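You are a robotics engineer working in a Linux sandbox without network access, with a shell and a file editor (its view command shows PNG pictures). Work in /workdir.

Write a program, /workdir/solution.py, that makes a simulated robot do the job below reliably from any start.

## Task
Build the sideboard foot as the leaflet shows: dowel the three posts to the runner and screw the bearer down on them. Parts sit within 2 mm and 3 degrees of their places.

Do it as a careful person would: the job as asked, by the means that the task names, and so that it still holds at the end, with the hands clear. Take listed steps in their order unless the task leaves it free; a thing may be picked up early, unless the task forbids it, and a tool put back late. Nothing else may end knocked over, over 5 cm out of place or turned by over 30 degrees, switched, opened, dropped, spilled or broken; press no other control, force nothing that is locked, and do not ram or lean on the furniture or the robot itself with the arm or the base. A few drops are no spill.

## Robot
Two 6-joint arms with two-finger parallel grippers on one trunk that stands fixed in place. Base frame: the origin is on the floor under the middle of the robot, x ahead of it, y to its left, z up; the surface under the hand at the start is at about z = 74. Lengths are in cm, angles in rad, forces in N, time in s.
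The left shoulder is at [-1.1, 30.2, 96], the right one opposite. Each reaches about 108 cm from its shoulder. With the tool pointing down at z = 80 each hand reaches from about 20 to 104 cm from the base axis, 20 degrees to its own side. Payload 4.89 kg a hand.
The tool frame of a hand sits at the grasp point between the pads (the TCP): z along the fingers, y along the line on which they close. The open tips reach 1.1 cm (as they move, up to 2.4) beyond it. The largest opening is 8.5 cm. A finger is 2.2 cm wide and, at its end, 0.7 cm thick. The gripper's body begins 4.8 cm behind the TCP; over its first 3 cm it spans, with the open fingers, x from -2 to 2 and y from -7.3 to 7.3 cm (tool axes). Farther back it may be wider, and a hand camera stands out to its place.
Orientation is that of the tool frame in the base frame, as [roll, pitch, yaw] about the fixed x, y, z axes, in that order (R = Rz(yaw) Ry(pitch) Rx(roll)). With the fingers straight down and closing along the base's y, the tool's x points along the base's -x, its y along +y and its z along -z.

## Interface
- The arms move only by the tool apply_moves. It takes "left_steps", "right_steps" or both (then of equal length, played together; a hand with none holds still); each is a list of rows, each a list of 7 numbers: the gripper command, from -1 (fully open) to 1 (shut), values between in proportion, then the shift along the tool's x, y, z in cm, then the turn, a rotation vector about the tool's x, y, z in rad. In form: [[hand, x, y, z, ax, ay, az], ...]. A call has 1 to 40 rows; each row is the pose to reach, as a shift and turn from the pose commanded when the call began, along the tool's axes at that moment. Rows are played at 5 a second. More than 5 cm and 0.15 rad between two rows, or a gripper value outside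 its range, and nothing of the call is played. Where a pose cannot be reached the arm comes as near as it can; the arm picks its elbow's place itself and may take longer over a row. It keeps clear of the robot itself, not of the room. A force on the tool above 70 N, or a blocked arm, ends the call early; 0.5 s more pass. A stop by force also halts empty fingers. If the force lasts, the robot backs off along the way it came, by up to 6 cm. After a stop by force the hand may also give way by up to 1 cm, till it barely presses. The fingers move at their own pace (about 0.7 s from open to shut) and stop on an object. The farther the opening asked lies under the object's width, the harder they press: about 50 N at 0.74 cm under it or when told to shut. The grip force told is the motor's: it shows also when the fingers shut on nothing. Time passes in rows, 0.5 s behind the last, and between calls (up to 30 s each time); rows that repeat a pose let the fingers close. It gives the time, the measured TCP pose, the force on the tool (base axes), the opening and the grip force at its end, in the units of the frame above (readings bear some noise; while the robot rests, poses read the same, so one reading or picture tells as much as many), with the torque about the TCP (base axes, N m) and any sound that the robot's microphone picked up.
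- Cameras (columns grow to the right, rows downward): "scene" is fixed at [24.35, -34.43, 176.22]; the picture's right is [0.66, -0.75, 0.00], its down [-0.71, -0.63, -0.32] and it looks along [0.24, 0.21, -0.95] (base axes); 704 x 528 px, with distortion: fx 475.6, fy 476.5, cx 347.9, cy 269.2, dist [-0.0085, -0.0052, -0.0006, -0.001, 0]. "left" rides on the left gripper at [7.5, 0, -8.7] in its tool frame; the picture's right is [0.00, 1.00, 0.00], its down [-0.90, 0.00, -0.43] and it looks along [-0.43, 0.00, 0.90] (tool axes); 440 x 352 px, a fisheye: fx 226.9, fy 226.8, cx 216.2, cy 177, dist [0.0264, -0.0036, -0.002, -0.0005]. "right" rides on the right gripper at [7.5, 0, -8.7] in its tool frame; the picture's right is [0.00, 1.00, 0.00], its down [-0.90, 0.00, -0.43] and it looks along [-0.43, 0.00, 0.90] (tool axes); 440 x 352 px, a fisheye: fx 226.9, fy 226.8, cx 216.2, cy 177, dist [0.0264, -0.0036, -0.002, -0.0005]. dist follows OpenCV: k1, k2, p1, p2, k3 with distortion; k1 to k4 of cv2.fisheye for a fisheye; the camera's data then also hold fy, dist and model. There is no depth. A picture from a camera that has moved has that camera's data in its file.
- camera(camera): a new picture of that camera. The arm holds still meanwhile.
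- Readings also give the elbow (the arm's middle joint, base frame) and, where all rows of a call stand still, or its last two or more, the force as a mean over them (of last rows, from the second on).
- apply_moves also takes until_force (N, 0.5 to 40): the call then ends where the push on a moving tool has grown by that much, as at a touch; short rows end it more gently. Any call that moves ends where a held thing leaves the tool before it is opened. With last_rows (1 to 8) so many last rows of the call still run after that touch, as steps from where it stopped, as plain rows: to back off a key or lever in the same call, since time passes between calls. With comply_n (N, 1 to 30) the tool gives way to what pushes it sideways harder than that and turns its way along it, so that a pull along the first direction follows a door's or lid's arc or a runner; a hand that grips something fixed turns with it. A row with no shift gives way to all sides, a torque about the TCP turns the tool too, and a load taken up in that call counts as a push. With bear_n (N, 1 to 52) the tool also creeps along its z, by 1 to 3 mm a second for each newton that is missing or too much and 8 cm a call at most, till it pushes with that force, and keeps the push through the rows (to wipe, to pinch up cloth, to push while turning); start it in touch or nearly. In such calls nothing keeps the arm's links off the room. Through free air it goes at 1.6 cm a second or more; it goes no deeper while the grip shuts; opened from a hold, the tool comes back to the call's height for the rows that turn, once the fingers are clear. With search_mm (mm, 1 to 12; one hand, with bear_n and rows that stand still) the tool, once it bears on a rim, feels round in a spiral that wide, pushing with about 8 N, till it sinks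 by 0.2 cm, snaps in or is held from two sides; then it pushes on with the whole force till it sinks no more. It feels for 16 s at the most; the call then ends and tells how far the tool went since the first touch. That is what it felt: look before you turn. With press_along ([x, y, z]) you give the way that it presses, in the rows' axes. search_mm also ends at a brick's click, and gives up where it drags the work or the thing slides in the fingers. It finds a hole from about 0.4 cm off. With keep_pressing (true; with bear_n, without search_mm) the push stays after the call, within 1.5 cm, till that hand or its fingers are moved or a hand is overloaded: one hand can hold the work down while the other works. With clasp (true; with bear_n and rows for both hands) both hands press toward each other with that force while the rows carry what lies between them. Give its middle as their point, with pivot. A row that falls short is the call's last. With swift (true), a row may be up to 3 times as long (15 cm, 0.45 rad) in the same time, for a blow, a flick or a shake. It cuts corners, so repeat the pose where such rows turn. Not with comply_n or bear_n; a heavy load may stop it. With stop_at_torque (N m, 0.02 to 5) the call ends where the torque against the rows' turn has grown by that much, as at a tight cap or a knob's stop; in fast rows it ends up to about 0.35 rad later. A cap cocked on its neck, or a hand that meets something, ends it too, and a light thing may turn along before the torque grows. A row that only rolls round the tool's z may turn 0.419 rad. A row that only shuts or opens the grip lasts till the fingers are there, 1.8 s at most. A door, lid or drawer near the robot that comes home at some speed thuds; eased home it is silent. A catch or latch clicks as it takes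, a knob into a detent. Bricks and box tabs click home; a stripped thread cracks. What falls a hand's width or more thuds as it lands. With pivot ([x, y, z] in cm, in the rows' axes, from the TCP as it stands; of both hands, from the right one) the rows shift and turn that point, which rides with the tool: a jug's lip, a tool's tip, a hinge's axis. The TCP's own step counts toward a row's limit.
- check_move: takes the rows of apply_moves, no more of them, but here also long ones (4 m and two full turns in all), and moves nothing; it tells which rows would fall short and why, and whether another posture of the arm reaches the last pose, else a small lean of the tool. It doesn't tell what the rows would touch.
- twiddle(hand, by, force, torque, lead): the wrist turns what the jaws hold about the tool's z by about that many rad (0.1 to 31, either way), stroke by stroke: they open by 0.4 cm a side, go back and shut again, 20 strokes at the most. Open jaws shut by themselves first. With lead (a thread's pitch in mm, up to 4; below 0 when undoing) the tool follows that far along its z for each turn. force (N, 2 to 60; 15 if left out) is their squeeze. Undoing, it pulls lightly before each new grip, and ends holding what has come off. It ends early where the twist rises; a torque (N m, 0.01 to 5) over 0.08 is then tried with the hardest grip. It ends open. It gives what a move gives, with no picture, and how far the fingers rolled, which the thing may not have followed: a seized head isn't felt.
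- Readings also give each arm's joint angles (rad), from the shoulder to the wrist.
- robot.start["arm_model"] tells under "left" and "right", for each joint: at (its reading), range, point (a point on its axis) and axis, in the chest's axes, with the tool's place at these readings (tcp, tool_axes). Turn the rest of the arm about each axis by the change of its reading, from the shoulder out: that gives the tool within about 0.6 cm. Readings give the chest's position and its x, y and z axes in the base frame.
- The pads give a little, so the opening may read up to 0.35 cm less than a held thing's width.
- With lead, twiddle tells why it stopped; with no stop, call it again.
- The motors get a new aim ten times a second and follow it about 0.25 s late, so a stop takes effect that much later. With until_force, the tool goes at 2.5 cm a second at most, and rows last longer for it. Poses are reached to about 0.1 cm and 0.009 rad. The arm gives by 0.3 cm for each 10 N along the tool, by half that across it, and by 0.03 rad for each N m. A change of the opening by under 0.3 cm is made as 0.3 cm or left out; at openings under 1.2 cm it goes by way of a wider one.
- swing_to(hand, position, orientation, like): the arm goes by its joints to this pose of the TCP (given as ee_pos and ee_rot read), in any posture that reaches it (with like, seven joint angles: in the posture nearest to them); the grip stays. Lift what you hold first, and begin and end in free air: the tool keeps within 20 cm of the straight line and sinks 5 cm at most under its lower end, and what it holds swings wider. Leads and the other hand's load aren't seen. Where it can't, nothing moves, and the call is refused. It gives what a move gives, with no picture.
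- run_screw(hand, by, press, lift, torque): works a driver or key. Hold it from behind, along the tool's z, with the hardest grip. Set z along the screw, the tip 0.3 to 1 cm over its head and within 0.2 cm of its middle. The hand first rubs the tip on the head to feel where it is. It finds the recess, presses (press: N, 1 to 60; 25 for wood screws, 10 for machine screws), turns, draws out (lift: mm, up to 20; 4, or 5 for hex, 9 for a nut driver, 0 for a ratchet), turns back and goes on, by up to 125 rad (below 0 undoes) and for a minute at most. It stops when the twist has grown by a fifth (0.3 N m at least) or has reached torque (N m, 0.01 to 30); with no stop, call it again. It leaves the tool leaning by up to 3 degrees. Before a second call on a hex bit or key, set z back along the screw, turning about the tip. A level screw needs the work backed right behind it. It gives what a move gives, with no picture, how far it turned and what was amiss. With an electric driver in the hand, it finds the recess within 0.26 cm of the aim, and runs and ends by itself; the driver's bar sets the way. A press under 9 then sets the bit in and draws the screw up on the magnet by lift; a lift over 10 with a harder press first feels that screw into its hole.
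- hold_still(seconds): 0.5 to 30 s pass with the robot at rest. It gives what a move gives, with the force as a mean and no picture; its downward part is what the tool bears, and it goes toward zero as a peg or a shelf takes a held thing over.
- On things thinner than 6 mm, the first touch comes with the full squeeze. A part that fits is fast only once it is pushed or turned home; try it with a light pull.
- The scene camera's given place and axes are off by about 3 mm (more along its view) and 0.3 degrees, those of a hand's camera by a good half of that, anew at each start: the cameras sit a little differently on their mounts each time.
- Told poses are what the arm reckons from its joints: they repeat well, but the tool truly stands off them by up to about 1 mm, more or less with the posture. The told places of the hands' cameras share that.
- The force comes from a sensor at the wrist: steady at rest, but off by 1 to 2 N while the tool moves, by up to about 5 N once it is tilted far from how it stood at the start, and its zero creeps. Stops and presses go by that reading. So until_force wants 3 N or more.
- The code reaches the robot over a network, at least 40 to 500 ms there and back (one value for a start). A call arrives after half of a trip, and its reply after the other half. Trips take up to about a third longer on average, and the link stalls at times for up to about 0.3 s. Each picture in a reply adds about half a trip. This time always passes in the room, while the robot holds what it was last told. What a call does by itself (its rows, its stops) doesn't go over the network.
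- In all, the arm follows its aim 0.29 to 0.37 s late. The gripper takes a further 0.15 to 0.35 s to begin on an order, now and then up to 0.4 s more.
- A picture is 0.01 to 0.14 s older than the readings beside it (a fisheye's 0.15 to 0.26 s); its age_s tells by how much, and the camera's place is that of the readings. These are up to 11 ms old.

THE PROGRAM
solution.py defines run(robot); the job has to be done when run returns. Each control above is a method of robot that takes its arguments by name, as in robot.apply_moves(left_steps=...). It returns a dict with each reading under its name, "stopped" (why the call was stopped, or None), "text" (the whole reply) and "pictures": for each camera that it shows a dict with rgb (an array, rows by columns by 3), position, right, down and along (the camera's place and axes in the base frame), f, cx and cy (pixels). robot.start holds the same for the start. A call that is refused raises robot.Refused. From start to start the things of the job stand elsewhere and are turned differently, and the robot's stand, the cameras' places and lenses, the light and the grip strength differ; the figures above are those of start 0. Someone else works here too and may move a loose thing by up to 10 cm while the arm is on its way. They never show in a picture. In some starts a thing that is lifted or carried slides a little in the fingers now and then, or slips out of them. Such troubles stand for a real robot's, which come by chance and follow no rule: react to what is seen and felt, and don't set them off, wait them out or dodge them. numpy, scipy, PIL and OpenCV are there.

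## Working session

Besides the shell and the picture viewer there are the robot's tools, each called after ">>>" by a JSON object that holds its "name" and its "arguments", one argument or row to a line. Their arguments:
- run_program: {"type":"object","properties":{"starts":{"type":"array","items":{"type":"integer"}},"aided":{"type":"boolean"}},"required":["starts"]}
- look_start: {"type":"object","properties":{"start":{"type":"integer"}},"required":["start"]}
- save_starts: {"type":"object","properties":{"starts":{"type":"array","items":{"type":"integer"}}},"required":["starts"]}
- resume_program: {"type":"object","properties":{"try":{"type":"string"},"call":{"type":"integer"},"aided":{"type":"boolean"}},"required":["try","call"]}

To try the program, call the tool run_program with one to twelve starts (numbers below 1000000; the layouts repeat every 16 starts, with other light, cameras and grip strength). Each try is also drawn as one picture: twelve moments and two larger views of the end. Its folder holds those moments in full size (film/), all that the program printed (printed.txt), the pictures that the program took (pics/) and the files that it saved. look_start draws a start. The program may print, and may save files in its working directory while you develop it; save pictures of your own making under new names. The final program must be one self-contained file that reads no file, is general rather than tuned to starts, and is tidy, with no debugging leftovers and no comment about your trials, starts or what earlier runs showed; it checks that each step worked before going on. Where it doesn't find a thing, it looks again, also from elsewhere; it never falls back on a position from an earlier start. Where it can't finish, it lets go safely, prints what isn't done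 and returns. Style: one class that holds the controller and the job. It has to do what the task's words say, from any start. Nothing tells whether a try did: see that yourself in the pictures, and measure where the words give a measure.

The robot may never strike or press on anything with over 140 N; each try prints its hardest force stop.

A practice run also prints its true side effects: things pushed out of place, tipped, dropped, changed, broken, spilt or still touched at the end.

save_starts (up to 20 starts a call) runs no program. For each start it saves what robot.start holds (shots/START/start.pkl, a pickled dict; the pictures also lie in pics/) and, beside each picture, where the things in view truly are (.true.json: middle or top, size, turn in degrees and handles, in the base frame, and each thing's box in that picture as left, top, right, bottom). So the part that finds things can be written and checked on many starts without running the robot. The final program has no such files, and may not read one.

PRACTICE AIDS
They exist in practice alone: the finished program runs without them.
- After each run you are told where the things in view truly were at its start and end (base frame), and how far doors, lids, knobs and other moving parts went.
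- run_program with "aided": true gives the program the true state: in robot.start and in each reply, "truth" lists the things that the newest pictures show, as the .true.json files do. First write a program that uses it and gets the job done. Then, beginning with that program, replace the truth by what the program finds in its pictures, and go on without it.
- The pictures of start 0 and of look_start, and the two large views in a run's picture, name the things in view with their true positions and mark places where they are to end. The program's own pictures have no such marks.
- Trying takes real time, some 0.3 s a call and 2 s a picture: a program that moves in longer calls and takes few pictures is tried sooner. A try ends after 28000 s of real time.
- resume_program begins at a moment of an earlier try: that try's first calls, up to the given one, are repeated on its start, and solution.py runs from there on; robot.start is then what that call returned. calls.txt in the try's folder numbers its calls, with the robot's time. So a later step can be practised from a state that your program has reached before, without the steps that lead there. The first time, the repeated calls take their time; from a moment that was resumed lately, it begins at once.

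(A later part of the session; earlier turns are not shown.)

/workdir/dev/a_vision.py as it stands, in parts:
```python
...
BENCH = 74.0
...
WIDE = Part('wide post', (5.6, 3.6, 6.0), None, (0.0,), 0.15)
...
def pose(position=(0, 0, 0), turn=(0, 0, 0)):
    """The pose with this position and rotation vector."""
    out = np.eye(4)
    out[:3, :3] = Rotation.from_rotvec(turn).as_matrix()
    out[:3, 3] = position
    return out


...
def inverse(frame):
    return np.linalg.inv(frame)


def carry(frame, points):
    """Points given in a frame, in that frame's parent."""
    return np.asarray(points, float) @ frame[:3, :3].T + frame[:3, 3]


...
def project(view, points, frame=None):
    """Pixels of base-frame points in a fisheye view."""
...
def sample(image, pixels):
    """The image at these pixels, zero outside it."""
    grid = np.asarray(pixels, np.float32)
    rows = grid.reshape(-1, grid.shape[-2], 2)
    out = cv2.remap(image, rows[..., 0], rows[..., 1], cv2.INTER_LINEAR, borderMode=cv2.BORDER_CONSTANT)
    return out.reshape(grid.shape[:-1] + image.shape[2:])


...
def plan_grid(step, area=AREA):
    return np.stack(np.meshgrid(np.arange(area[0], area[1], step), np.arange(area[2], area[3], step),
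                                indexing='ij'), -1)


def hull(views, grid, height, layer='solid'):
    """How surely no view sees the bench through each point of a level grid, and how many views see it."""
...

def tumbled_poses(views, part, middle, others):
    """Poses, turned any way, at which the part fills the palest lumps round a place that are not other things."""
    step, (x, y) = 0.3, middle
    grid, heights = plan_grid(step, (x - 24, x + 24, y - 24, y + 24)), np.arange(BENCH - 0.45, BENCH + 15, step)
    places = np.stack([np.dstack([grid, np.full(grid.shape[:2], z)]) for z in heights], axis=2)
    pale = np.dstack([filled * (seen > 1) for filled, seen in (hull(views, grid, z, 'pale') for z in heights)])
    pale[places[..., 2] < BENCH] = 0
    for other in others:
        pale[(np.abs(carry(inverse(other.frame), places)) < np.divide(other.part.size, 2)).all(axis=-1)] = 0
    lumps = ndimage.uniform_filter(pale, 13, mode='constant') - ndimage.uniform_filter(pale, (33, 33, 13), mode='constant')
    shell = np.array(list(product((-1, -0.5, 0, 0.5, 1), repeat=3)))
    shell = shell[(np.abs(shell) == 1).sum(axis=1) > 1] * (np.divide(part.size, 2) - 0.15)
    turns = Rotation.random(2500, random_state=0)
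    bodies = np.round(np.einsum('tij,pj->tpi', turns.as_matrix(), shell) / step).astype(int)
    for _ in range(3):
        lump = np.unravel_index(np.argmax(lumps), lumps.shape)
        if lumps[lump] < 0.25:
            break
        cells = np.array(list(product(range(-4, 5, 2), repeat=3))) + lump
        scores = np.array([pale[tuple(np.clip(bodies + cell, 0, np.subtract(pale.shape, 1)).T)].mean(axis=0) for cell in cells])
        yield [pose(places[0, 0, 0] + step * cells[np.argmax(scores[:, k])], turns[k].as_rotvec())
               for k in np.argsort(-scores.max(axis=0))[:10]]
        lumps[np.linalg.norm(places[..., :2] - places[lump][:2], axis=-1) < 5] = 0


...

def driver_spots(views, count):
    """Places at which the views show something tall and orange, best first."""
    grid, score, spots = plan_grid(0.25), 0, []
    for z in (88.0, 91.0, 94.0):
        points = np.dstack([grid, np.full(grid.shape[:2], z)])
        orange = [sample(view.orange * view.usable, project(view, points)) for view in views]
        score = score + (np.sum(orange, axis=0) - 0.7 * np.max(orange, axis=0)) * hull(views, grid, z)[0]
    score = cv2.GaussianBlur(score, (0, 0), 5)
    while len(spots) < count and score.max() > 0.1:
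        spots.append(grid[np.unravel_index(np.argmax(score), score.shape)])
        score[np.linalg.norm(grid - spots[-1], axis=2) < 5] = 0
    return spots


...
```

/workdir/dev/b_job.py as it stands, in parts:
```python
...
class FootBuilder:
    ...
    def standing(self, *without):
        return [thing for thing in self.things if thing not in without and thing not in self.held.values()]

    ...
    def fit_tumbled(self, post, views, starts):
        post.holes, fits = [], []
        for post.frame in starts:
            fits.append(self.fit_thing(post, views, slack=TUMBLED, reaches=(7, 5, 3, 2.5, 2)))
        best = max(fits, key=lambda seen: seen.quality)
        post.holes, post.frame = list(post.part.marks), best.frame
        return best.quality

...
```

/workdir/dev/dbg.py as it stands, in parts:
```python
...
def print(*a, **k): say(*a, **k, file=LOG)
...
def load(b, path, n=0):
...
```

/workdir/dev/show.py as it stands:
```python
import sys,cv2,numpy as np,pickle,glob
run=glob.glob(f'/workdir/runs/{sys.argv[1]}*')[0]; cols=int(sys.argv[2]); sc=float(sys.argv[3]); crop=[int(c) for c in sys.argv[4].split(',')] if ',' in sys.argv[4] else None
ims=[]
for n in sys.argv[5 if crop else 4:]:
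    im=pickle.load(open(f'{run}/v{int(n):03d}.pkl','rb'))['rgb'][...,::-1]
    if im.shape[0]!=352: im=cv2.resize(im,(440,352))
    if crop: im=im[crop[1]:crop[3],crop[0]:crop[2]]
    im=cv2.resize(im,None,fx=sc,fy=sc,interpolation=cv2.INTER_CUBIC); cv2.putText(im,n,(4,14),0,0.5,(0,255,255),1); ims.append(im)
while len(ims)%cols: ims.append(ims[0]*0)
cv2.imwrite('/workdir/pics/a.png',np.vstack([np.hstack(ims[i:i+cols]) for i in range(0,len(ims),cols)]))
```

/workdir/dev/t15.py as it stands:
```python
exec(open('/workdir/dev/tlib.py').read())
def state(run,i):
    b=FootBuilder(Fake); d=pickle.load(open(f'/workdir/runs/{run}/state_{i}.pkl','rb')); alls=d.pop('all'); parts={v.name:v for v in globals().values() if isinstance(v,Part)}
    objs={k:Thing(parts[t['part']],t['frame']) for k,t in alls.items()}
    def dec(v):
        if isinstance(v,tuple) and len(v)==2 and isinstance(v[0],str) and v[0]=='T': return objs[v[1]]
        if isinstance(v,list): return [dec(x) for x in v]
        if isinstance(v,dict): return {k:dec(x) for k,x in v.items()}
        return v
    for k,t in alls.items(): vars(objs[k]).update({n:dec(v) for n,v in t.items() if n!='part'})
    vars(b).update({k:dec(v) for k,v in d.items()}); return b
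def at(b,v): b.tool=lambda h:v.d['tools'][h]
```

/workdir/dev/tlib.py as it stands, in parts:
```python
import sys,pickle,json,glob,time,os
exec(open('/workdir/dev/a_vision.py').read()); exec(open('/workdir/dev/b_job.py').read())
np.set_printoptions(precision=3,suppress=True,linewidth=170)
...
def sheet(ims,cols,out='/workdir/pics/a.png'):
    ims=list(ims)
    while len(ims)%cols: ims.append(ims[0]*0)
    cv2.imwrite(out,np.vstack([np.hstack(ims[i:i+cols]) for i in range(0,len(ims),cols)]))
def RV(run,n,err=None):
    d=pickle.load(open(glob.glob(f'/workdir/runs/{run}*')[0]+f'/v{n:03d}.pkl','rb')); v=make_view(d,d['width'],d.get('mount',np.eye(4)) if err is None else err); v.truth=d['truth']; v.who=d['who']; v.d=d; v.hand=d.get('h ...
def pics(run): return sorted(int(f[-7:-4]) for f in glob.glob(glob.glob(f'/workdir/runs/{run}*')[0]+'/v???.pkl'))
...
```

```bash
cd /workdir; for d in runs/030*; do echo == $d; grep -E "DROP|^UP|SLIP|tumbled|foot [-0-9]|CRASH|Error|Trouble|out of reach|jaws<close_on<shift|lower<shift" $d/log.txt | cut -c1-190; done
```

```text
== runs/030_start128
DROP 0 wide post True
   tumbled wide post q0.88 at [ 47.9  -14.47  76.82] up [-1.   -0.    0.03] z [-0.77 -0.63  0.03] err [0.   0.03 0.02] ([6.0, 5.6, 3.6], 90)
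   tumbled wide post q0.94 at [ 47.92 -14.42  76.8 ] up [-1.    0.   -0.01] z [-0.77 -0.64 -0.01] err [0.02 0.08 0.  ] ([6.0, 5.6, 3.6], 90)
   foot -0.01
#75 t148 l jaws<close_on<shift_post<stand_up [ 47.91 -14.45  77.73] F [-0.1  0.2  0.5] w 3.6 g 52 
#79 t162 l lower<shift_post<stand_up [47.99 23.97 77.71] F [-0.5  0.5  1.9] w 3.6 g 53 TOUCH
   tumbled wide post q0.93 at [47.99 24.02 76.81] up [-1.  0.  0.] z [1.   0.01 0.  ] err [-0.01  0.12  0.01] ([6.0, 5.6, 3.6], 90)
   foot 0.04
#91 t190 l jaws<close_on<shift_post<stand_up [48.04 24.01 77.69] F [-0.7  0.3  0.5] w 3.6 g 53 
#95 t202 l lower<shift_post<stand_up [48.   24.   77.72] F [ 0.  -0.4  1. ] w 3.6 g 53 TOUCH
      | left hand out of reach, approached as far as the arm can: row 2 (row 2: joint 6 at its end (1 is at the shoulder); short by 0.2 cm and 0.105 rad)
CRASH Traceback (most recent call last):
== runs/030_start129
DROP 0 narrow post False
   tumbled narrow post q0.35 at [58.92 19.99 81.18] up [0.84 0.51 0.17] z [-0.39  0.9   0.17] err [8.82 4.39 5.38] ([6.0, 4.0, 3.6], 180)
   tumbled narrow post q0.97 at [50.15 15.55 75.76] up [ 0.02 -1.    0.  ] z [0.58 0.81 0.  ] err [ 0.05 -0.05 -0.04] ([6.0, 4.0, 3.6], 180)
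   tumbled narrow post q0.97 at [50.13 15.56 75.77] up [ 0.01 -1.    0.01] z [0.58 0.82 0.01] err [ 0.03 -0.04 -0.03] ([6.0, 4.0, 3.6], 180)
   foot 0.1
#77 t145 l jaws<close_on<shift_post<stand_up [50.14 15.53 76.71] F [-0.1 -0.3  0.1] w 5.99 g 53 
#80 t156 l lower<shift_post<stand_up [56.02  7.97 76.72] F [ 0.5 -0.6  1.5] w 5.99 g 54 TOUCH
   tumbled narrow post q0.96 at [56.05  7.83 75.76] up [-0.  1.  0.] z [ 1.   -0.01  0.  ] err [ 0.05 -0.07 -0.04] ([6.0, 4.0, 3.6], 180)
   foot 0.1
#94 t188 l jaws<close_on<shift_post<stand_up [56.07  7.81 76.7 ] F [-0.2  0.   0.3] w 4.0 g 53 
#98 t201 l lower<shift_post<stand_up [55.93  8.04 76.71] F [-0.1 -0.3  1.1] w 4.0 g 53 TOUCH
   tumbled narrow post q0.94 at [56.07  8.   75.79] up [ 0. -1.  0.] z [1. 0. 0.] err [ 0.07  0.   -0.01] ([6.0, 4.0, 3.6], 180)
   foot 0.1
#110 t228 l jaws<close_on<shift_post<stand_up [56.09  7.98 76.71] F [0.1 0.1 0.5] w 4.0 g 53 
      | left hand out of reach, approached as far as the arm can: row 1 (row 1: joint 6 at its end (1 is at the shoulder); short by 0.1 cm and 0.087 rad)
#114 t240 l lower<shift_post<stand_up [56.09  8.08 76.73] F [-0.3  0.   1.2] w 4.0 g 53 TOUCH
   tumbled narrow post q0.47 at [56.23  7.9  75.74] up [ 1.   -0.07  0.06] z [ 0.93 -0.37  0.06] err [ 0.13 -0.2  -0.06] ([6.0, 4.0, 3.6], 180)
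   foot 0.02
   tumbled narrow post q0.85 at [56.21  8.   75.75] up [ 0.01 -1.   -0.01] z [-0.9   0.43 -0.01] err [ 0.11 -0.1  -0.05] ([6.0, 4.0, 3.6], 180)
   tumbled narrow post q0.97 at [56.17  8.   75.8 ] up [ 0. -1. -0.] z [-0.9   0.43 -0.  ] err [ 0.07 -0.1   0.  ] ([6.0, 4.0, 3.6], 180)
   foot -0.09
#145 t307 l jaws<close_on<shift_post<stand_up [56.12  8.04 76.69] F [ 0.1 -0.1  0.6] w 4.0 g 53 
#149 t318 l lower<shift_post<stand_up [55.99  7.96 76.71] F [ 0.6 -0.1  0.9] w 4.0 g 53 TOUCH
   tumbled narrow post q0.95 at [56.05  7.9  75.78] up [ 0.   -1.    0.01] z [ 1.   -0.    0.01] err [ 0.05 -0.1  -0.02] ([6.0, 4.0, 3.6], 180)
   foot 0.1
#161 t345 l jaws<close_on<shift_post<stand_up [56.03  7.89 76.67] F [0.3 0.5 0.8] w 4.0 g 55 
      | left hand out of reach, approached as far as the arm can: row 1 (row 1: joint 6 at its end (1 is at the shoulder); short by 0.1 cm and 0.087 rad)
#165 t356 l lower<shift_post<stand_up [56.03  8.07 76.69] F [ 0.4 -0.2  0.7] w 4.0 g 53 TOUCH
   tumbled narrow post q0.44 at [56.19  7.94 75.76] up [ 0.99 -0.12  0.08] z [ 0.94 -0.34  0.08] err [ 0.09 -0.16 -0.04] ([6.0, 4.0, 3.6], 180)
   foot 0.08
   tumbled narrow post q0.86 at [56.1   8.04 75.71] up [ 0.01 -1.   -0.  ] z [-0.9   0.44 -0.  ] err [ 0.   -0.06 -0.09] ([6.0, 4.0, 3.6], 180)
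CRASH Traceback (most recent call last):
    raise Trouble(f'the fallen {post.part.name} cannot be stood up')
<run_path>.Trouble: the fallen narrow post cannot be stood up
== runs/030_start130
DROP 0 wide post False
   tumbled wide post q0.53 at [68.2  19.61 77.4 ] up [-0.14  0.02 -0.99] z [ 0.13  0.06 -0.99] err [10.2   5.81  0.4 ] ([6.0, 5.6, 3.6], 90)
   tumbled wide post q0.47 at [68.81 -1.29 86.49] up [ 0.9  -0.17 -0.41] z [-0.88 -0.23 -0.41] err [ 10.81 -15.09   9.49] ([6.0, 5.6, 3.6], 90)
   tumbled wide post q0.43 at [58.23 13.94 82.83] up [ 0.03 -0.09  1.  ] z [0.09 0.02 1.  ] err [0.23 0.14 5.83] ([6.0, 5.6, 3.6], 90)
   tumbled wide post q0.51 at [51.54 13.92 76.4 ] up [ 0.23 -0.03 -0.97] z [ 0.19 -0.14 -0.97] err [0.54 0.82 0.6 ] ([6.0, 5.6, 3.6], 180)
   tumbled wide post q0.53 at [68.47 19.55 75.99] up [-0.45  0.06  0.89] z [-0.45 -0.05  0.89] err [10.47  5.75 -1.01] ([6.0, 5.6, 3.6], 90)
   tumbled wide post q0.53 at [41.56 50.16 77.74] up [-1.   -0.03 -0.03] z [-0.   -1.   -0.03] err [-9.44 37.06  1.94] ([6.0, 5.6, 3.6], 180)
   tumbled wide post q0.57 at [50.79 13.32 78.22] up [ 0.21 -0.31 -0.93] z [-0.09  0.36 -0.93] err [-0.21  0.22  2.42] ([6.0, 5.6, 3.6], 180)
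   tumbled wide post q0.41 at [50.63 13.17 76.39] up [ 0.07 -1.    0.02] z [0.69 0.73 0.02] err [-0.37  0.07  0.59] ([6.0, 5.6, 3.6], 180)
   foot 0.0
   tumbled wide post q0.56 at [50.64 13.89 78.03] up [-0.06  0.19  0.98] z [ 0.17 -0.09  0.98] err [-0.36  0.79  2.23] ([6.0, 5.6, 3.6], 180)
   tumbled wide post q0.92 at [50.92 13.12 75.75] up [-0.    1.   -0.01] z [ 0.68  0.73 -0.01] err [-0.08  0.02 -0.05] ([6.0, 5.6, 3.6], 180)
   foot 0.0
#113 t238 l jaws<close_on<shift_post<stand_up [50.86 13.17 77.75] F [-0.2  0.   0. ] w 6.0 g 42 
#116 t248 l lower<shift_post<stand_up [45.99 23.97 77.77] F [ 0.5  0.2 -0.3] w 6.0 g 42 TOUCH
   tumbled wide post q0.95 at [45.94 23.88 75.76] up [-0.01  1.    0.  ] z [ 1. -0.  0.] err [-0.06 -0.02 -0.04] ([6.0, 5.6, 3.6], 180)
   foot 0.05
#128 t277 l jaws<close_on<shift_post<stand_up [45.95 23.86 76.69] F [0.2 0.8 0. ] w 5.59 g 42 
#132 t290 l lower<shift_post<stand_up [46.   23.99 76.71] F [0.1 0.6 0.3] w 5.59 g 43 TOUCH
   tumbled wide post q0.96 at [45.99 23.99 75.77] up [ 0.01 -1.   -0.  ] z [ 1.   -0.01 -0.  ] err [-0.01 -0.01 -0.03] ([6.0, 5.6, 3.6], 180)
   foot 0.1
#144 t320 l jaws<close_on<shift_post<stand_up [46.03 23.96 76.73] F [-0.3  1.   0.8] w 5.59 g 42 
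      | left hand out of reach, approached as far as the arm can: row 3 (row 3: joint 6 at its end (1 is at the shoulder); short by 0.1 cm and 0.07 rad)
#148 t333 l lower<shift_post<stand_up [46.05 24.11 76.76] F [0.1 0.6 0.3] w 5.59 g 43 TOUCH
   tumbled wide post q0.99 at [46.04 24.1  75.76] up [-0.  1.  0.] z [ 0.98 -0.19  0.  ] err [-0.06 -0.   -0.04] ([6.0, 5.6, 3.6], 180)
   foot 0.02
#163 t373 l jaws<close_on<shift_post<stand_up [46.07 24.1  76.67] F [ 0.4  0.7 -0.2] w 5.59 g 42 
#167 t386 l lower<shift_post<stand_up [45.94 23.99 76.71] F [ 0.5 -0.4  1.5] w 5.59 g 43 TOUCH
      | left hand out of reach, approached as far as the arm can: row 2 (row 2: joint 6 at its end (1 is at the shoulder); short by 0.2 cm and 0.087 rad)
CRASH Traceback (most recent call last):
== runs/030_start131
DROP 0 wide post False
   tumbled wide post q0.54 at [41.51 29.   76.06] up [ 0.82  0.56 -0.1 ] z [-0.25 -0.96 -0.1 ] err [-0.19  0.2   0.26] ([6.0, 5.6, 3.6], 180)
   tumbled wide post q0.43 at [60.68 24.82 86.02] up [-0.07 -0.25  0.97] z [ 0.26 -0.04  0.97] err [ 8.38 -3.38  9.02] ([6.0, 5.6, 3.6], 90)
   tumbled wide post q0.38 at [51.98 27.89 79.81] up [-1.   -0.07  0.04] z [0.28 0.96 0.04] err [-0.32 -0.31  2.81] ([6.0, 5.6, 3.6], 90)
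   tumbled wide post q0.53 at [41.22 28.89 76.85] up [ 0.96  0.26 -0.02] z [-0.24 -0.97 -0.02] err [-0.48  0.09  1.05] ([6.0, 5.6, 3.6], 180)
   tumbled wide post q0.51 at [36.94 57.67 75.07] up [-0.96  0.19  0.22] z [-0.18 -0.96  0.22] err [-4.76 28.87 -0.73] ([6.0, 5.6, 3.6], 180)
   tumbled wide post q0.53 at [36.3  51.47 78.14] up [0.16 0.04 0.99] z [-0.04  0.16  0.99] err [-5.4  22.67  2.34] ([6.0, 5.6, 3.6], 180)
   tumbled wide post q0.45 at [41.47 28.84 76.61] up [ 0.83 -0.56 -0.04] z [ 0.24  0.97 -0.04] err [-0.23  0.04  0.81] ([6.0, 5.6, 3.6], 180)
   tumbled wide post q0.39 at [74.19 26.92 88.24] up [ 0.41 -0.04 -0.91] z [-0.41 -0.01 -0.91] err [21.89 -1.28 11.24] ([6.0, 5.6, 3.6], 90)
   tumbled wide post q0.33 at [72.02 -2.65 75.79] up [0.67 0.73 0.15] z [-0.72  0.67  0.15] err [ 19.72 -30.85  -1.21] ([6.0, 5.6, 3.6], 90)
   tumbled wide post q0.48 at [41.67 26.92 78.29] up [ 0.87 -0.16 -0.47] z [-0.24 -0.85 -0.47] err [-0.03 -1.88  2.49] ([6.0, 5.6, 3.6], 180)
   tumbled wide post q0.48 at [58.95 18.   88.77] up [-0.49  0.84 -0.22] z [ 0.49 -0.84 -0.22] err [  6.65 -10.2   11.77] ([6.0, 5.6, 3.6], 90)
   tumbled wide post q0.27 at [51.47 27.78 80.52] up [ 0.98 -0.05 -0.17] z [-0.43 -0.89 -0.17] err [-0.83 -0.42  3.52] ([6.0, 5.6, 3.6], 90)
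   tumbled wide post q0.98 at [41.72 28.83 75.76] up [ 0.01 -1.    0.01] z [0.25 0.97 0.01] err [ 0.02  0.03 -0.04] ([6.0, 5.6, 3.6], 180)
   tumbled wide post q0.99 at [41.69 28.79 75.78] up [ 0.01 -1.    0.  ] z [0.25 0.97 0.  ] err [-0.01 -0.01 -0.02] ([6.0, 5.6, 3.6], 180)
   foot -0.1
#108 t200 l jaws<close_on<shift_post<stand_up [41.69 28.77 76.7 ] F [ 0.2 -0.1  0.4] w 5.98 g 53 
#111 t208 l lower<shift_post<stand_up [61.99  3.98 80.33] F [-0.2  0.1 -0.5] w 5.98 g 54 TOUCH
   tumbled wide post q0.48 at [61.74  4.36 74.48] up [-0.02  0.09  1.  ] z [-0.09 -0.    1.  ] err [ 1.34 -0.34 -1.32] ([6.0, 5.6, 3.6], 180)
   foot -0.45
   tumbled wide post q0.45 at [52.66 28.19 82.84] up [ 0.05  0.17 -0.98] z [-0.17 -0.02 -0.98] err [ 0.36 -0.01  5.84] ([6.0, 5.6, 3.6], 90)
   tumbled wide post q0.52 at [60.32  5.19 77.52] up [ 0.96  0.29 -0.03] z [-0.97  0.24 -0.03] err [-0.08  0.49  1.72] ([6.0, 5.6, 3.6], 180)
   tumbled wide post q0.31 at [82.69 27.43 77.52] up [ 0.01 -0.94 -0.34] z [ 0.72 -0.6  -0.34] err [30.39 -0.77  0.52] ([6.0, 5.6, 3.6], 90)
   tumbled wide post q0.33 at [52.18 28.97 81.9 ] up [ 0.97  0.05 -0.23] z [ 0.21  0.95 -0.23] err [-0.12  0.77  4.9 ] ([6.0, 5.6, 3.6], 90)
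   tumbled wide post q0.87 at [60.33  4.59 75.63] up [-0.01  1.   -0.  ] z [ 0.97 -0.25 -0.  ] err [-0.07 -0.11 -0.17] ([6.0, 5.6, 3.6], 180)
   tumbled wide post q0.96 at [60.31  4.65 75.77] up [0.   1.   0.01] z [ 0.97 -0.24  0.01] err [-0.09 -0.05 -0.03] ([6.0, 5.6, 3.6], 180)
   foot 0.01
#147 t282 l jaws<close_on<shift_post<stand_up [60.34  4.65 76.68] F [0.1 0.1 0.8] w 5.6 g 53 
#151 t293 l lower<shift_post<stand_up [61.98  3.98 78.09] F [ 0.  -0.6 -0.6] w 5.6 g 53 TOUCH
   tumbled wide post q0.93 at [61.1   4.34 75.77] up [ 0. -1.  0.] z [1.   0.02 0.  ] err [-0.1  -0.06 -0.03] ([6.0, 5.6, 3.6], 180)
   foot 0.09
#163 t320 l jaws<close_on<shift_post<stand_up [61.14  4.36 76.74] F [ 0.3 -0.2  0.6] w 5.6 g 54 
      | left hand out of reach, approached as far as the arm can: row 1 (row 1: joint 6 at its end (1 is at the shoulder); short by 0.2 cm and 0.105 rad)
#167 t330 l lower<shift_post<stand_up [61.95  4.18 79.02] F [ 0.2  0.1 -1.1] w 5.6 g 53 TOUCH
   tumbled wide post q0.50 at [60.6   4.59 75.86] up [0.03 0.97 0.23] z [0.33 0.92 0.23] err [ 0.   -0.21  0.06] ([6.0, 5.6, 3.6], 180)
   foot 0.04
   tumbled wide post q0.46 at [52.2  28.34 82.86] up [ 0.08  0.01 -1.  ] z [-0.02 -0.07 -1.  ] err [-0.1   0.14  5.86] ([6.0, 5.6, 3.6], 90)
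   tumbled wide post q0.53 at [60.34  4.37 76.59] up [ 0.77  0.64 -0.07] z [ 0.95 -0.31 -0.07] err [-0.26 -0.43  0.79] ([6.0, 5.6, 3.6], 180)
   tumbled wide post q0.42 at [51.92 17.28 79.73] up [-0.69 -0.1  -0.72] z [-0.4  -0.58 -0.72] err [ -0.38 -10.92   2.73] ([6.0, 5.6, 3.6], 90)
   tumbled wide post q0.35 at [52.52 26.69 80.33] up [ 0.7  -0.08 -0.71] z [-0.03  0.7  -0.71] err [ 0.22 -1.51  3.33] ([6.0, 5.6, 3.6], 90)
   tumbled wide post q0.63 at [60.34  4.55 75.8 ] up [ 0.02 -1.   -0.01] z [ 0.31  0.95 -0.01] err [-0.26 -0.25 -0.  ] ([6.0, 5.6, 3.6], 180)
   tumbled wide post q0.97 at [60.51  4.7  75.78] up [-0. -1.  0.] z [ 0.95 -0.31  0.  ] err [-0.09 -0.1  -0.02] ([6.0, 5.6, 3.6], 180)
   foot 0.06
#204 t412 l jaws<close_on<shift_post<stand_up [60.52  4.66 76.69] F [-0.1 -0.6  0.7] w 5.6 g 53 
      | left hand out of reach, approached as far as the arm can: row 3 (row 3: joint 6 at its end (1 is at the shoulder); short by 0.1 cm and 0.105 rad)
#208 t423 l lower<shift_post<stand_up [61.8   4.13 77.75] F [ 0.  -0.3 -0.7] w 5.6 g 53 TOUCH
   tumbled wide post q0.95 at [61.43  4.3  75.79] up [-0.  1.  0.] z [ 0.92 -0.4   0.  ] err [-0.07 -0.1  -0.01] ([6.0, 5.6, 3.6], 180)
   foot 0.09
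#222 t458 l jaws<close_on<shift_post<stand_up [61.44  4.31 76.73] F [0.2 0.  0.2] w 5.6 g 53 
#226 t469 l lower<shift_post<stand_up [62.03  4.   76.74] F [ 0.2 -0.7  1.1] w 5.6 g 53 TOUCH
CRASH Traceback (most recent call last):
    raise Trouble(f'the fallen {post.part.name} cannot be stood up')
<run_path>.Trouble: the fallen wide post cannot be stood up
```

```bash
cd /workdir && python3 - <<'E'
import json,glob,numpy as np,pickle
st=pickle.load(open('shots/0/start.pkl','rb'))
for h in ('left','right'):
    m=st['arm_model'][h]; print(h,[ (j['at'],j['range']) for j in m['joints']] if 'joints' in m else m)
for s in range(16):
    T={}
    for f in glob.glob(f'shots/{s}/pics/*.true.json')+glob.glob(f'shots/{s}/*.true.json'):
        d=json.load(open(f)); d=d if isinstance(d,list) else d.get('things',d)
        for t in d: T[t['name']]=t
    print(s,[(n[:12],t['centre'],t.get('size'),t.get('yaw'),t.get('tilt')) for n,t in T.items() if 'leaflet' in n or 'holder' in n], T['foot runner']['centre'][:2])
print(set(T))
E
grep -n "pic l inspect" runs/030_start129/log.txt | head -9 | cut -c1-40; tail -5 runs/030_start128/log.txt | cut -c1-200
```

```text
left {'at': [0.54227, 0.41801, 0.0, 1.24145, 1.66033, 1.57062, 0.54262], 'range': [[-2.96706, 2.96706], [-1.65806, 1.95477], [0.0, 0.0], [0.03491, 2.86234], [-1.15192, 4.76475], [-2.96706, 2.96706], [-3.05433, 3.05433]], 'point': [[6.0, 42.0, 0.0], [-1.12, 30.18, 0.0], [-1.12, 30.18, 0.0], [20.42, 32.5, 38.84], [53.86, 12.35, 35.37], [47.31, 1.47, 35.37], [55.88, -3.7, 25.38]], 'axis': [[0.0, 0.0, -1.0], [0.5161, 0.8566, 0.0], [0.0, 0.0, 0.0], [0.5161, 0.8566, 0.0], [-0.5161, -0.8566, 0.0], [0.8566, -0.5161, 0.0009], [-0.0007, 0.0006, 1.0]], 'slides': [False, False, False, False, False, False, False], 'tcp': [55.89, -3.71, 11.17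], 'tool_axes': [[-1.0, -0.0005, -0.0007], [-0.0005, 1.0, -0.0006], [0.0007, -0.0006, -1.0]]}
right {'at': [-0.64193, -0.06109, 0.0, 1.7736, 1.71322, 1.57062, -0.64246], 'range': [[-2.96706, 2.96706], [-1.65806, 1.95477], [0.0, 0.0], [0.03491, 2.86234], [-1.15192, 4.76475], [-2.96706, 2.96706], [-3.05433, 3.05433]], 'point': [[6.0, -42.0, 0.0], [14.26, -30.95, 0.0], [14.26, -30.95, 0.0], [4.34, -39.88, 42.42], [35.42, -63.12, 36.88], [43.03, -52.95, 36.88], [51.04, -58.94, 26.89]], 'axis': [[0.0, 0.0, 1.0], [0.5988, 0.8009, 0.0], [0.0, 0.0, 0.0], [0.5988, 0.8009, 0.0], [-0.5988, -0.8009, 0.0], [-0.8009, 0.5988, -0.0007], [0.0007, -0.0002, -1.0]], 'slides': [False, False, False, False, False, False, False], 'tcp': [51.05, -58.94, 12.69], 'tool_axes': [[-1.0, -0.0005, -0.0007], [-0.0005, 1.0, -0.0002], [0.0007, -0.0002, -1.0]]}
0 [('foot leaflet', [92.6, -7.9, 87.3], [42.0, 19.3, 26.5], -90.0, 0)] [54.1, -9.4]
1 [] [52.6, -7.9]
2 [] [54.4, -9.3]
3 [] [43.1, -3.6]
4 [] [46.2, -6.7]
5 [] [49.8, -6.0]
6 [('foot leaflet', [76.5, 5.7, 87.3], [42.0, 19.3, 26.5], -89.0, 0)] [49.5, -1.3]
7 [] [47.6, -8.2]
8 [('foot leaflet', [78.6, 1.4, 87.3], [42.0, 19.3, 26.5], -84.0, 0)] [47.9, -4.4]
9 [] [42.9, -5.2]
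10 [] [47.8, -1.4]
11 [('foot leaflet', [77.7, 4.8, 87.3], [42.0, 19.3, 26.5], -78.0, 0)] [43.6, -7.1]
12 [] [56.1, -17.6]
13 [] [54.6, -14.4]
14 [] [44.9, -7.3]
15 [] [50.9, -6.4]
{'narrow post', 'way bar (green end pushed in: it drives in; red: o', 'foot runner', 'cross screwdriver', 'wood screw', 'foot bearer', 'wooden dowel', 'electric cross screwdriver', 'wide post'}
91:#68 pic l inspect<stand_up 
93:#70 pic l inspect<stand_up 
95:#72 pic l inspect<stand_up 
109:#85 pic l inspect<stand_up 
112:#87 pic l inspect<stand_up 
114:#89 pic l inspect<stand_up 
128:#102 pic l inspect<stand_up 
130:#104 pic l inspect<stand_up 
132:#106 pic l inspect<stand_up 
           ~~~~~~~~~~~~^^
Refused: row 1 steps farther than a row can; nothing moved
```

```bash
cd /workdir && python3 dev/show.py 030_start129 3 2.2 130,60,310,204 85 87 89 102 104 106; grep -h "leaflet middle" -o runs/*/printed.txt | head -1; python3 - <<'E'
import pickle,glob,os
import numpy as np
seen={}
for r in sorted(glob.glob('/workdir/runs/0[23]*')):
    s=int(r.split('start')[1])%16
    if s in seen: continue
    for f in sorted(glob.glob(r+'/v0[0-3]?.pkl')):
        T={t['name']:t for t in pickle.load(open(f,'rb')).get('truth') or []}
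        if 'foot leaflet' in T: t=T['foot leaflet']; seen[s]=(t['centre'],t['yaw']); break
for s in sorted(seen): print(s,seen[s])
E
```

```text
0 ([92.6, -7.9, 87.3], -90.0)
1 ([83.6, -6.6, 87.3], -94.0)
2 ([79.9, 2.8, 87.3], -75.0)
3 ([73.1, 8.0, 87.3], -90.0)
6 ([76.5, 5.6, 87.3], -89.0)
9 ([70.9, 7.6, 87.3], -91.0)
10 ([80.4, -16.2, 87.3], -92.0)
11 ([77.7, 4.8, 87.3], -78.0)
12 ([82.4, -1.3, 87.3], -87.0)
13 ([77.8, -22.4, 87.3], -89.0)
```

View /workdir/pics/a.png

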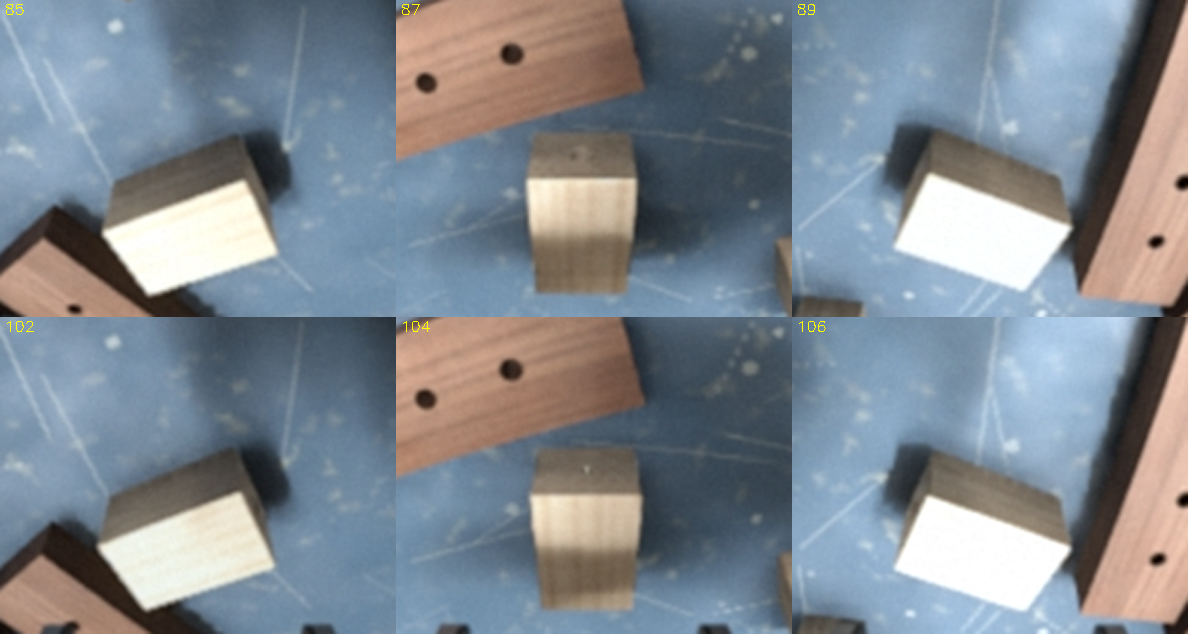

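```bash
cd /workdir && python3 - <<'E'
p='dev/a_vision.py'; s=open(p).read()
def rep(a,b,n=1):
    global s
    assert s.count(a)==n,(a,s.count(a)); s=s.replace(a,b)
a=s.index("def tumbled_poses"); b=s.index("def driver_spots")
s=s[:a]+'''def clutter_map(views, things):
    """A function that tells how far places are from anything on the bench besides these things."""
    step = 0.5
    grid = plan_grid(step, (0, 100, -70, 70))
    solid, seen = hull(views, grid, BENCH)
    clutter = (solid > 0.5) | (seen == 0)
    for thing in things:
        local = carry(inverse(thing.frame), np.dstack([grid, np.zeros(grid.shape[:2])]))
        clutter &= (np.abs(local[..., :2]) > np.divide(thing.part.size[:2], 2) + 2).any(axis=-1)
    clearance = step * ndimage.distance_transform_edt(~ndimage.binary_opening(clutter, np.ones((7, 7))))
    return lambda places: ndimage.map_coordinates(clearance, ((places[..., :2] - grid[0, 0]) / step).T, order=0).T


def tumbled_poses(views, part, middle, others, clearance):
    """For each lump round a place that is no other thing: poses, turned any way, at which the part fills it."""
    step, (x, y) = 0.3, middle
    grid, heights = plan_grid(step, (x - 22, x + 22, y - 22, y + 22)), np.arange(BENCH - 0.45, BENCH + 15, step)
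    places = np.stack([np.dstack([grid, np.full(grid.shape[:2], z)]) for z in heights], axis=2)
    solid = np.dstack([filled * (seen > 1) for filled, seen in (hull(views, grid, z) for z in heights)])
    solid[places[..., 2] < BENCH] = 0
    for other in others:
        solid[(np.abs(carry(inverse(other.frame), places)) < np.divide(other.part.size, 2)).all(axis=-1)] = 0
    lumps = ndimage.uniform_filter(solid, 13, mode='constant') - 0.02 * (heights - BENCH)
    lumps[clearance(grid) < 1] = 0
    shell = np.array(list(product((-1, -0.5, 0, 0.5, 1), repeat=3)))
    shell = shell[(np.abs(shell) == 1).sum(axis=1) > 1] * (np.divide(part.size, 2) - 0.1)
    flat = [Rotation.from_euler('xyz', (*tip, yaw)) for tip in ((0, 0), (np.pi / 2, 0), (0, np.pi / 2)) for yaw in np.arange(0, np.pi, 0.1)]
    turns = Rotation.concatenate([*flat, Rotation.random(2000, random_state=0)])
    bodies = np.round(np.einsum('tij,pj->tpi', turns.as_matrix(), shell) / step).astype(int)
    for _ in range(4):
        lump = np.unravel_index(np.argmax(lumps), lumps.shape)
        if lumps[lump] < 0.55:
            break
        cells = np.array(list(product(range(-4, 5, 2), range(-4, 5, 2), range(-2, 5)))) + lump
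        scores = np.array([solid[tuple(np.clip(bodies + cell, 0, np.subtract(solid.shape, 1)).T)].mean(axis=0) for cell in cells])
        order = np.argsort(-scores.max(axis=0))
        yield [pose(places[0, 0, 0] + step * cells[np.argmax(scores[:, k])], turns[k].as_rotvec())
               for k in (*order[order < len(flat)][:5], *order[order >= len(flat)][:7])]
        lumps[np.linalg.norm(places[..., :2] - places[lump][:2], axis=-1) < 5] = 0


def shows_foot(views, post):
    """Whether the face of a post that its z points to has the dowel holes."""
    ring = np.array([(0.27 * np.cos(angle), 0.27 * np.sin(angle), 3) for angle in np.arange(0, 6.2, 0.5)])
    holes = np.vstack([ring + (x, 0, 0) for x in ((-1.6, 1.6) if post.part is WIDE else (0,))])
    face = np.array(list(product(np.linspace(-1.5, 1.5, 7), (-1.0, -0.8, 0.8, 1.0), [3])))

    def light(view, spots):
        return np.median(sample(view.light, project(view, carry(post.frame, spots))))

    return np.median([light(view, face) - light(view, holes) for view in views])


'''+s[b:]
open(p,'w').write(s)
E
cat > dev/t24.py <<'E'
exec(open('/workdir/dev/t15.py').read())
ims=[]
for run in sorted(glob.glob('/workdir/runs/030*')):
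    name=os.path.basename(run); b=state(name,'d0'); b.held={'left':None,'right':None}
    P=pics(name); W={n:pickle.load(open(f'{run}/v{n:03d}.pkl','rb'))['who'] for n in P}
    b1=state(name,'1')
    sv=[RV(name,n) for n in P if W[n].startswith('survey')]
    for v in sv: v.frame=v.told@b.mount[v.hand]
    cl=clutter_map(sv,b1.things)
    g=plan_grid(0.5,(0,100,-70,70)); ims.append(np.clip(cl(g)*25,0,255).astype(np.uint8)[::-1,::-1])
    post=b.posts[0]; L=[n for n in P if W[n].startswith('look_around')]
    for k in range(0,len(L),4):
        vs=[RV(name,n) for n in L[k:k+4]]
        mid=np.array(vs[0].d['tools']['left'][:2,3])+(-4,11)
        tr=[t for v in vs for t in v.truth if post.part.name in t['name'] and t['centre'][2]!=77.0]
        t0=time.time(); res=[]
        for starts in tumbled_poses(vs,post.part,mid,b.standing(post),cl):
            q=b.fit_tumbled(post,vs,starts); res.append((round(q,2),post.frame[:3,3].round(1).tolist()))
        print(name,L[k],'true',tr and tr[0]['centre'],res,round(time.time()-t0,1))
sheet(ims,4)
E
python3 dev/t24.py
```

```text
030_start128 58 true [47.9, -14.5, 76.8] [(np.float64(0.88), [47.9, -14.5, 76.8]), (np.float64(0.42), [40.4, -17.7, 77.7]), (np.float64(0.45), [41.4, -23.7, 77.6]), (np.float64(0.35), [39.6, -12.1, 78.0])] 6.4
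030_start129 59 true [50.1, 15.6, 75.8] [(np.float64(0.97), [50.2, 15.6, 75.8]), (np.float64(0.35), [40.1, 8.0, 76.8]), (np.float64(0.3), [39.3, -2.6, 77.6]), (np.float64(0.34), [39.6, 3.9, 77.7])] 6.1
030_start129 126 true [56.1, 8.1, 75.8] [(np.float64(0.85), [56.2, 8.0, 75.8]), (np.float64(0.48), [40.7, -4.9, 76.7]), (np.float64(0.37), [49.2, 5.3, 78.6]), (np.float64(0.34), [50.9, -0.4, 77.9])] 6.6
030_start129 177 true [56.1, 8.1, 75.8] [(np.float64(0.86), [56.1, 8.0, 75.7]), (np.float64(0.46), [40.5, -4.3, 75.7]), (np.float64(0.39), [49.6, 3.2, 78.3]), (np.float64(0.39), [50.3, 1.6, 78.2])] 6.6
030_start130 59 true [51.0, 13.1, 75.8] [(np.float64(0.97), [50.9, 13.1, 75.8]), (np.float64(0.5), [38.5, 4.1, 78.4]), (np.float64(0.45), [39.2, 0.5, 78.3]), (np.float64(0.4), [52.8, -3.7, 79.1])] 6.7
030_start130 67 true [51.0, 13.1, 75.8] [(np.float64(0.93), [50.9, 13.1, 75.8]), (np.float64(0.45), [38.4, 5.8, 78.3]), (np.float64(0.43), [51.1, 5.4, 79.0]), (np.float64(0.43), [66.0, 18.1, 84.6])] 8.0
030_start130 75 true [51.0, 13.1, 75.8] [(np.float64(0.89), [50.9, 13.2, 75.8]), (np.float64(0.41), [52.4, 4.2, 79.3]), (np.float64(0.41), [52.8, -1.6, 78.9]), (np.float64(0.37), [53.6, -5.3, 79.0])] 7.5
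030_start130 91 true [51.0, 13.1, 75.8] [(np.float64(0.61), [51.0, 12.9, 75.8]), (np.float64(0.48), [39.2, 4.3, 78.4]), (np.float64(0.36), [41.5, -7.2, 78.5]), (np.float64(0.44), [39.9, -0.6, 77.9])] 7.1
030_start131 59 true [41.7, 28.8, 75.8] [(np.float64(0.94), [41.7, 28.8, 75.7]), (np.float64(0.45), [29.1, 3.3, 78.5]), (np.float64(0.36), [42.9, 10.7, 79.3]), (np.float64(0.3), [41.9, 0.2, 79.9])] 6.9
030_start131 67 true [41.7, 28.8, 75.8] [(np.float64(0.92), [41.7, 28.8, 75.7]), (np.float64(0.38), [50.0, 28.0, 81.5]), (np.float64(0.58), [53.8, 18.7, 77.1])] 5.6
030_start131 75 true [41.7, 28.8, 75.8] [(np.float64(0.93), [41.7, 28.8, 75.8]), (np.float64(0.45), [42.9, 5.4, 78.2]), (np.float64(0.42), [43.7, 0.5, 79.3]), (np.float64(0.48), [43.2, 11.0, 78.7])] 7.4
030_start131 83 true [41.7, 28.8, 75.8] [(np.float64(0.37), [30.9, -7.0, 78.2]), (np.float64(0.39), [29.1, 0.0, 78.0]), (np.float64(0.38), [31.8, -11.3, 78.3]), (np.float64(0.38), [43.6, 9.8, 79.7])] 6.6
030_start131 91 true [41.7, 28.8, 75.8] [(np.float64(0.98), [41.7, 28.8, 75.8]), (np.float64(0.42), [29.1, 2.6, 78.0]), (np.float64(0.64), [41.3, 9.8, 80.3]), (np.float64(0.75), [41.0, 1.0, 80.4])] 6.9
030_start131 122 true [60.4, 4.7, 75.8] [(np.float64(0.56), [60.4, 5.0, 76.5]), (np.float64(0.36), [78.5, -13.3, 77.4]), (np.float64(0.4), [71.7, -12.3, 80.3]), (np.float64(0.38), [54.1, 19.8, 82.5])] 7.8
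030_start131 130 true [60.4, 4.7, 75.8] [(np.float64(0.92), [60.3, 4.6, 75.6]), (np.float64(0.52), [53.3, 42.2, 86.5]), (np.float64(0.34), [52.8, 26.4, 81.4]), (np.float64(0.53), [44.5, 8.6, 79.8])] 7.1
030_start131 179 true [60.6, 4.8, 75.8] [(np.float64(0.54), [60.3, 4.4, 76.6]), (np.float64(0.4), [78.0, -13.7, 78.2]), (np.float64(0.44), [71.7, -12.3, 78.8]), (np.float64(0.52), [43.9, -8.1, 79.8])] 7.3
030_start131 187 true [60.6, 4.8, 75.8] [(np.float64(0.93), [60.6, 4.6, 75.7]), (np.float64(0.56), [44.4, 8.4, 79.7]), (np.float64(0.54), [50.7, 42.0, 87.1]), (np.float64(0.33), [52.1, 28.8, 82.2])] 7.2
```

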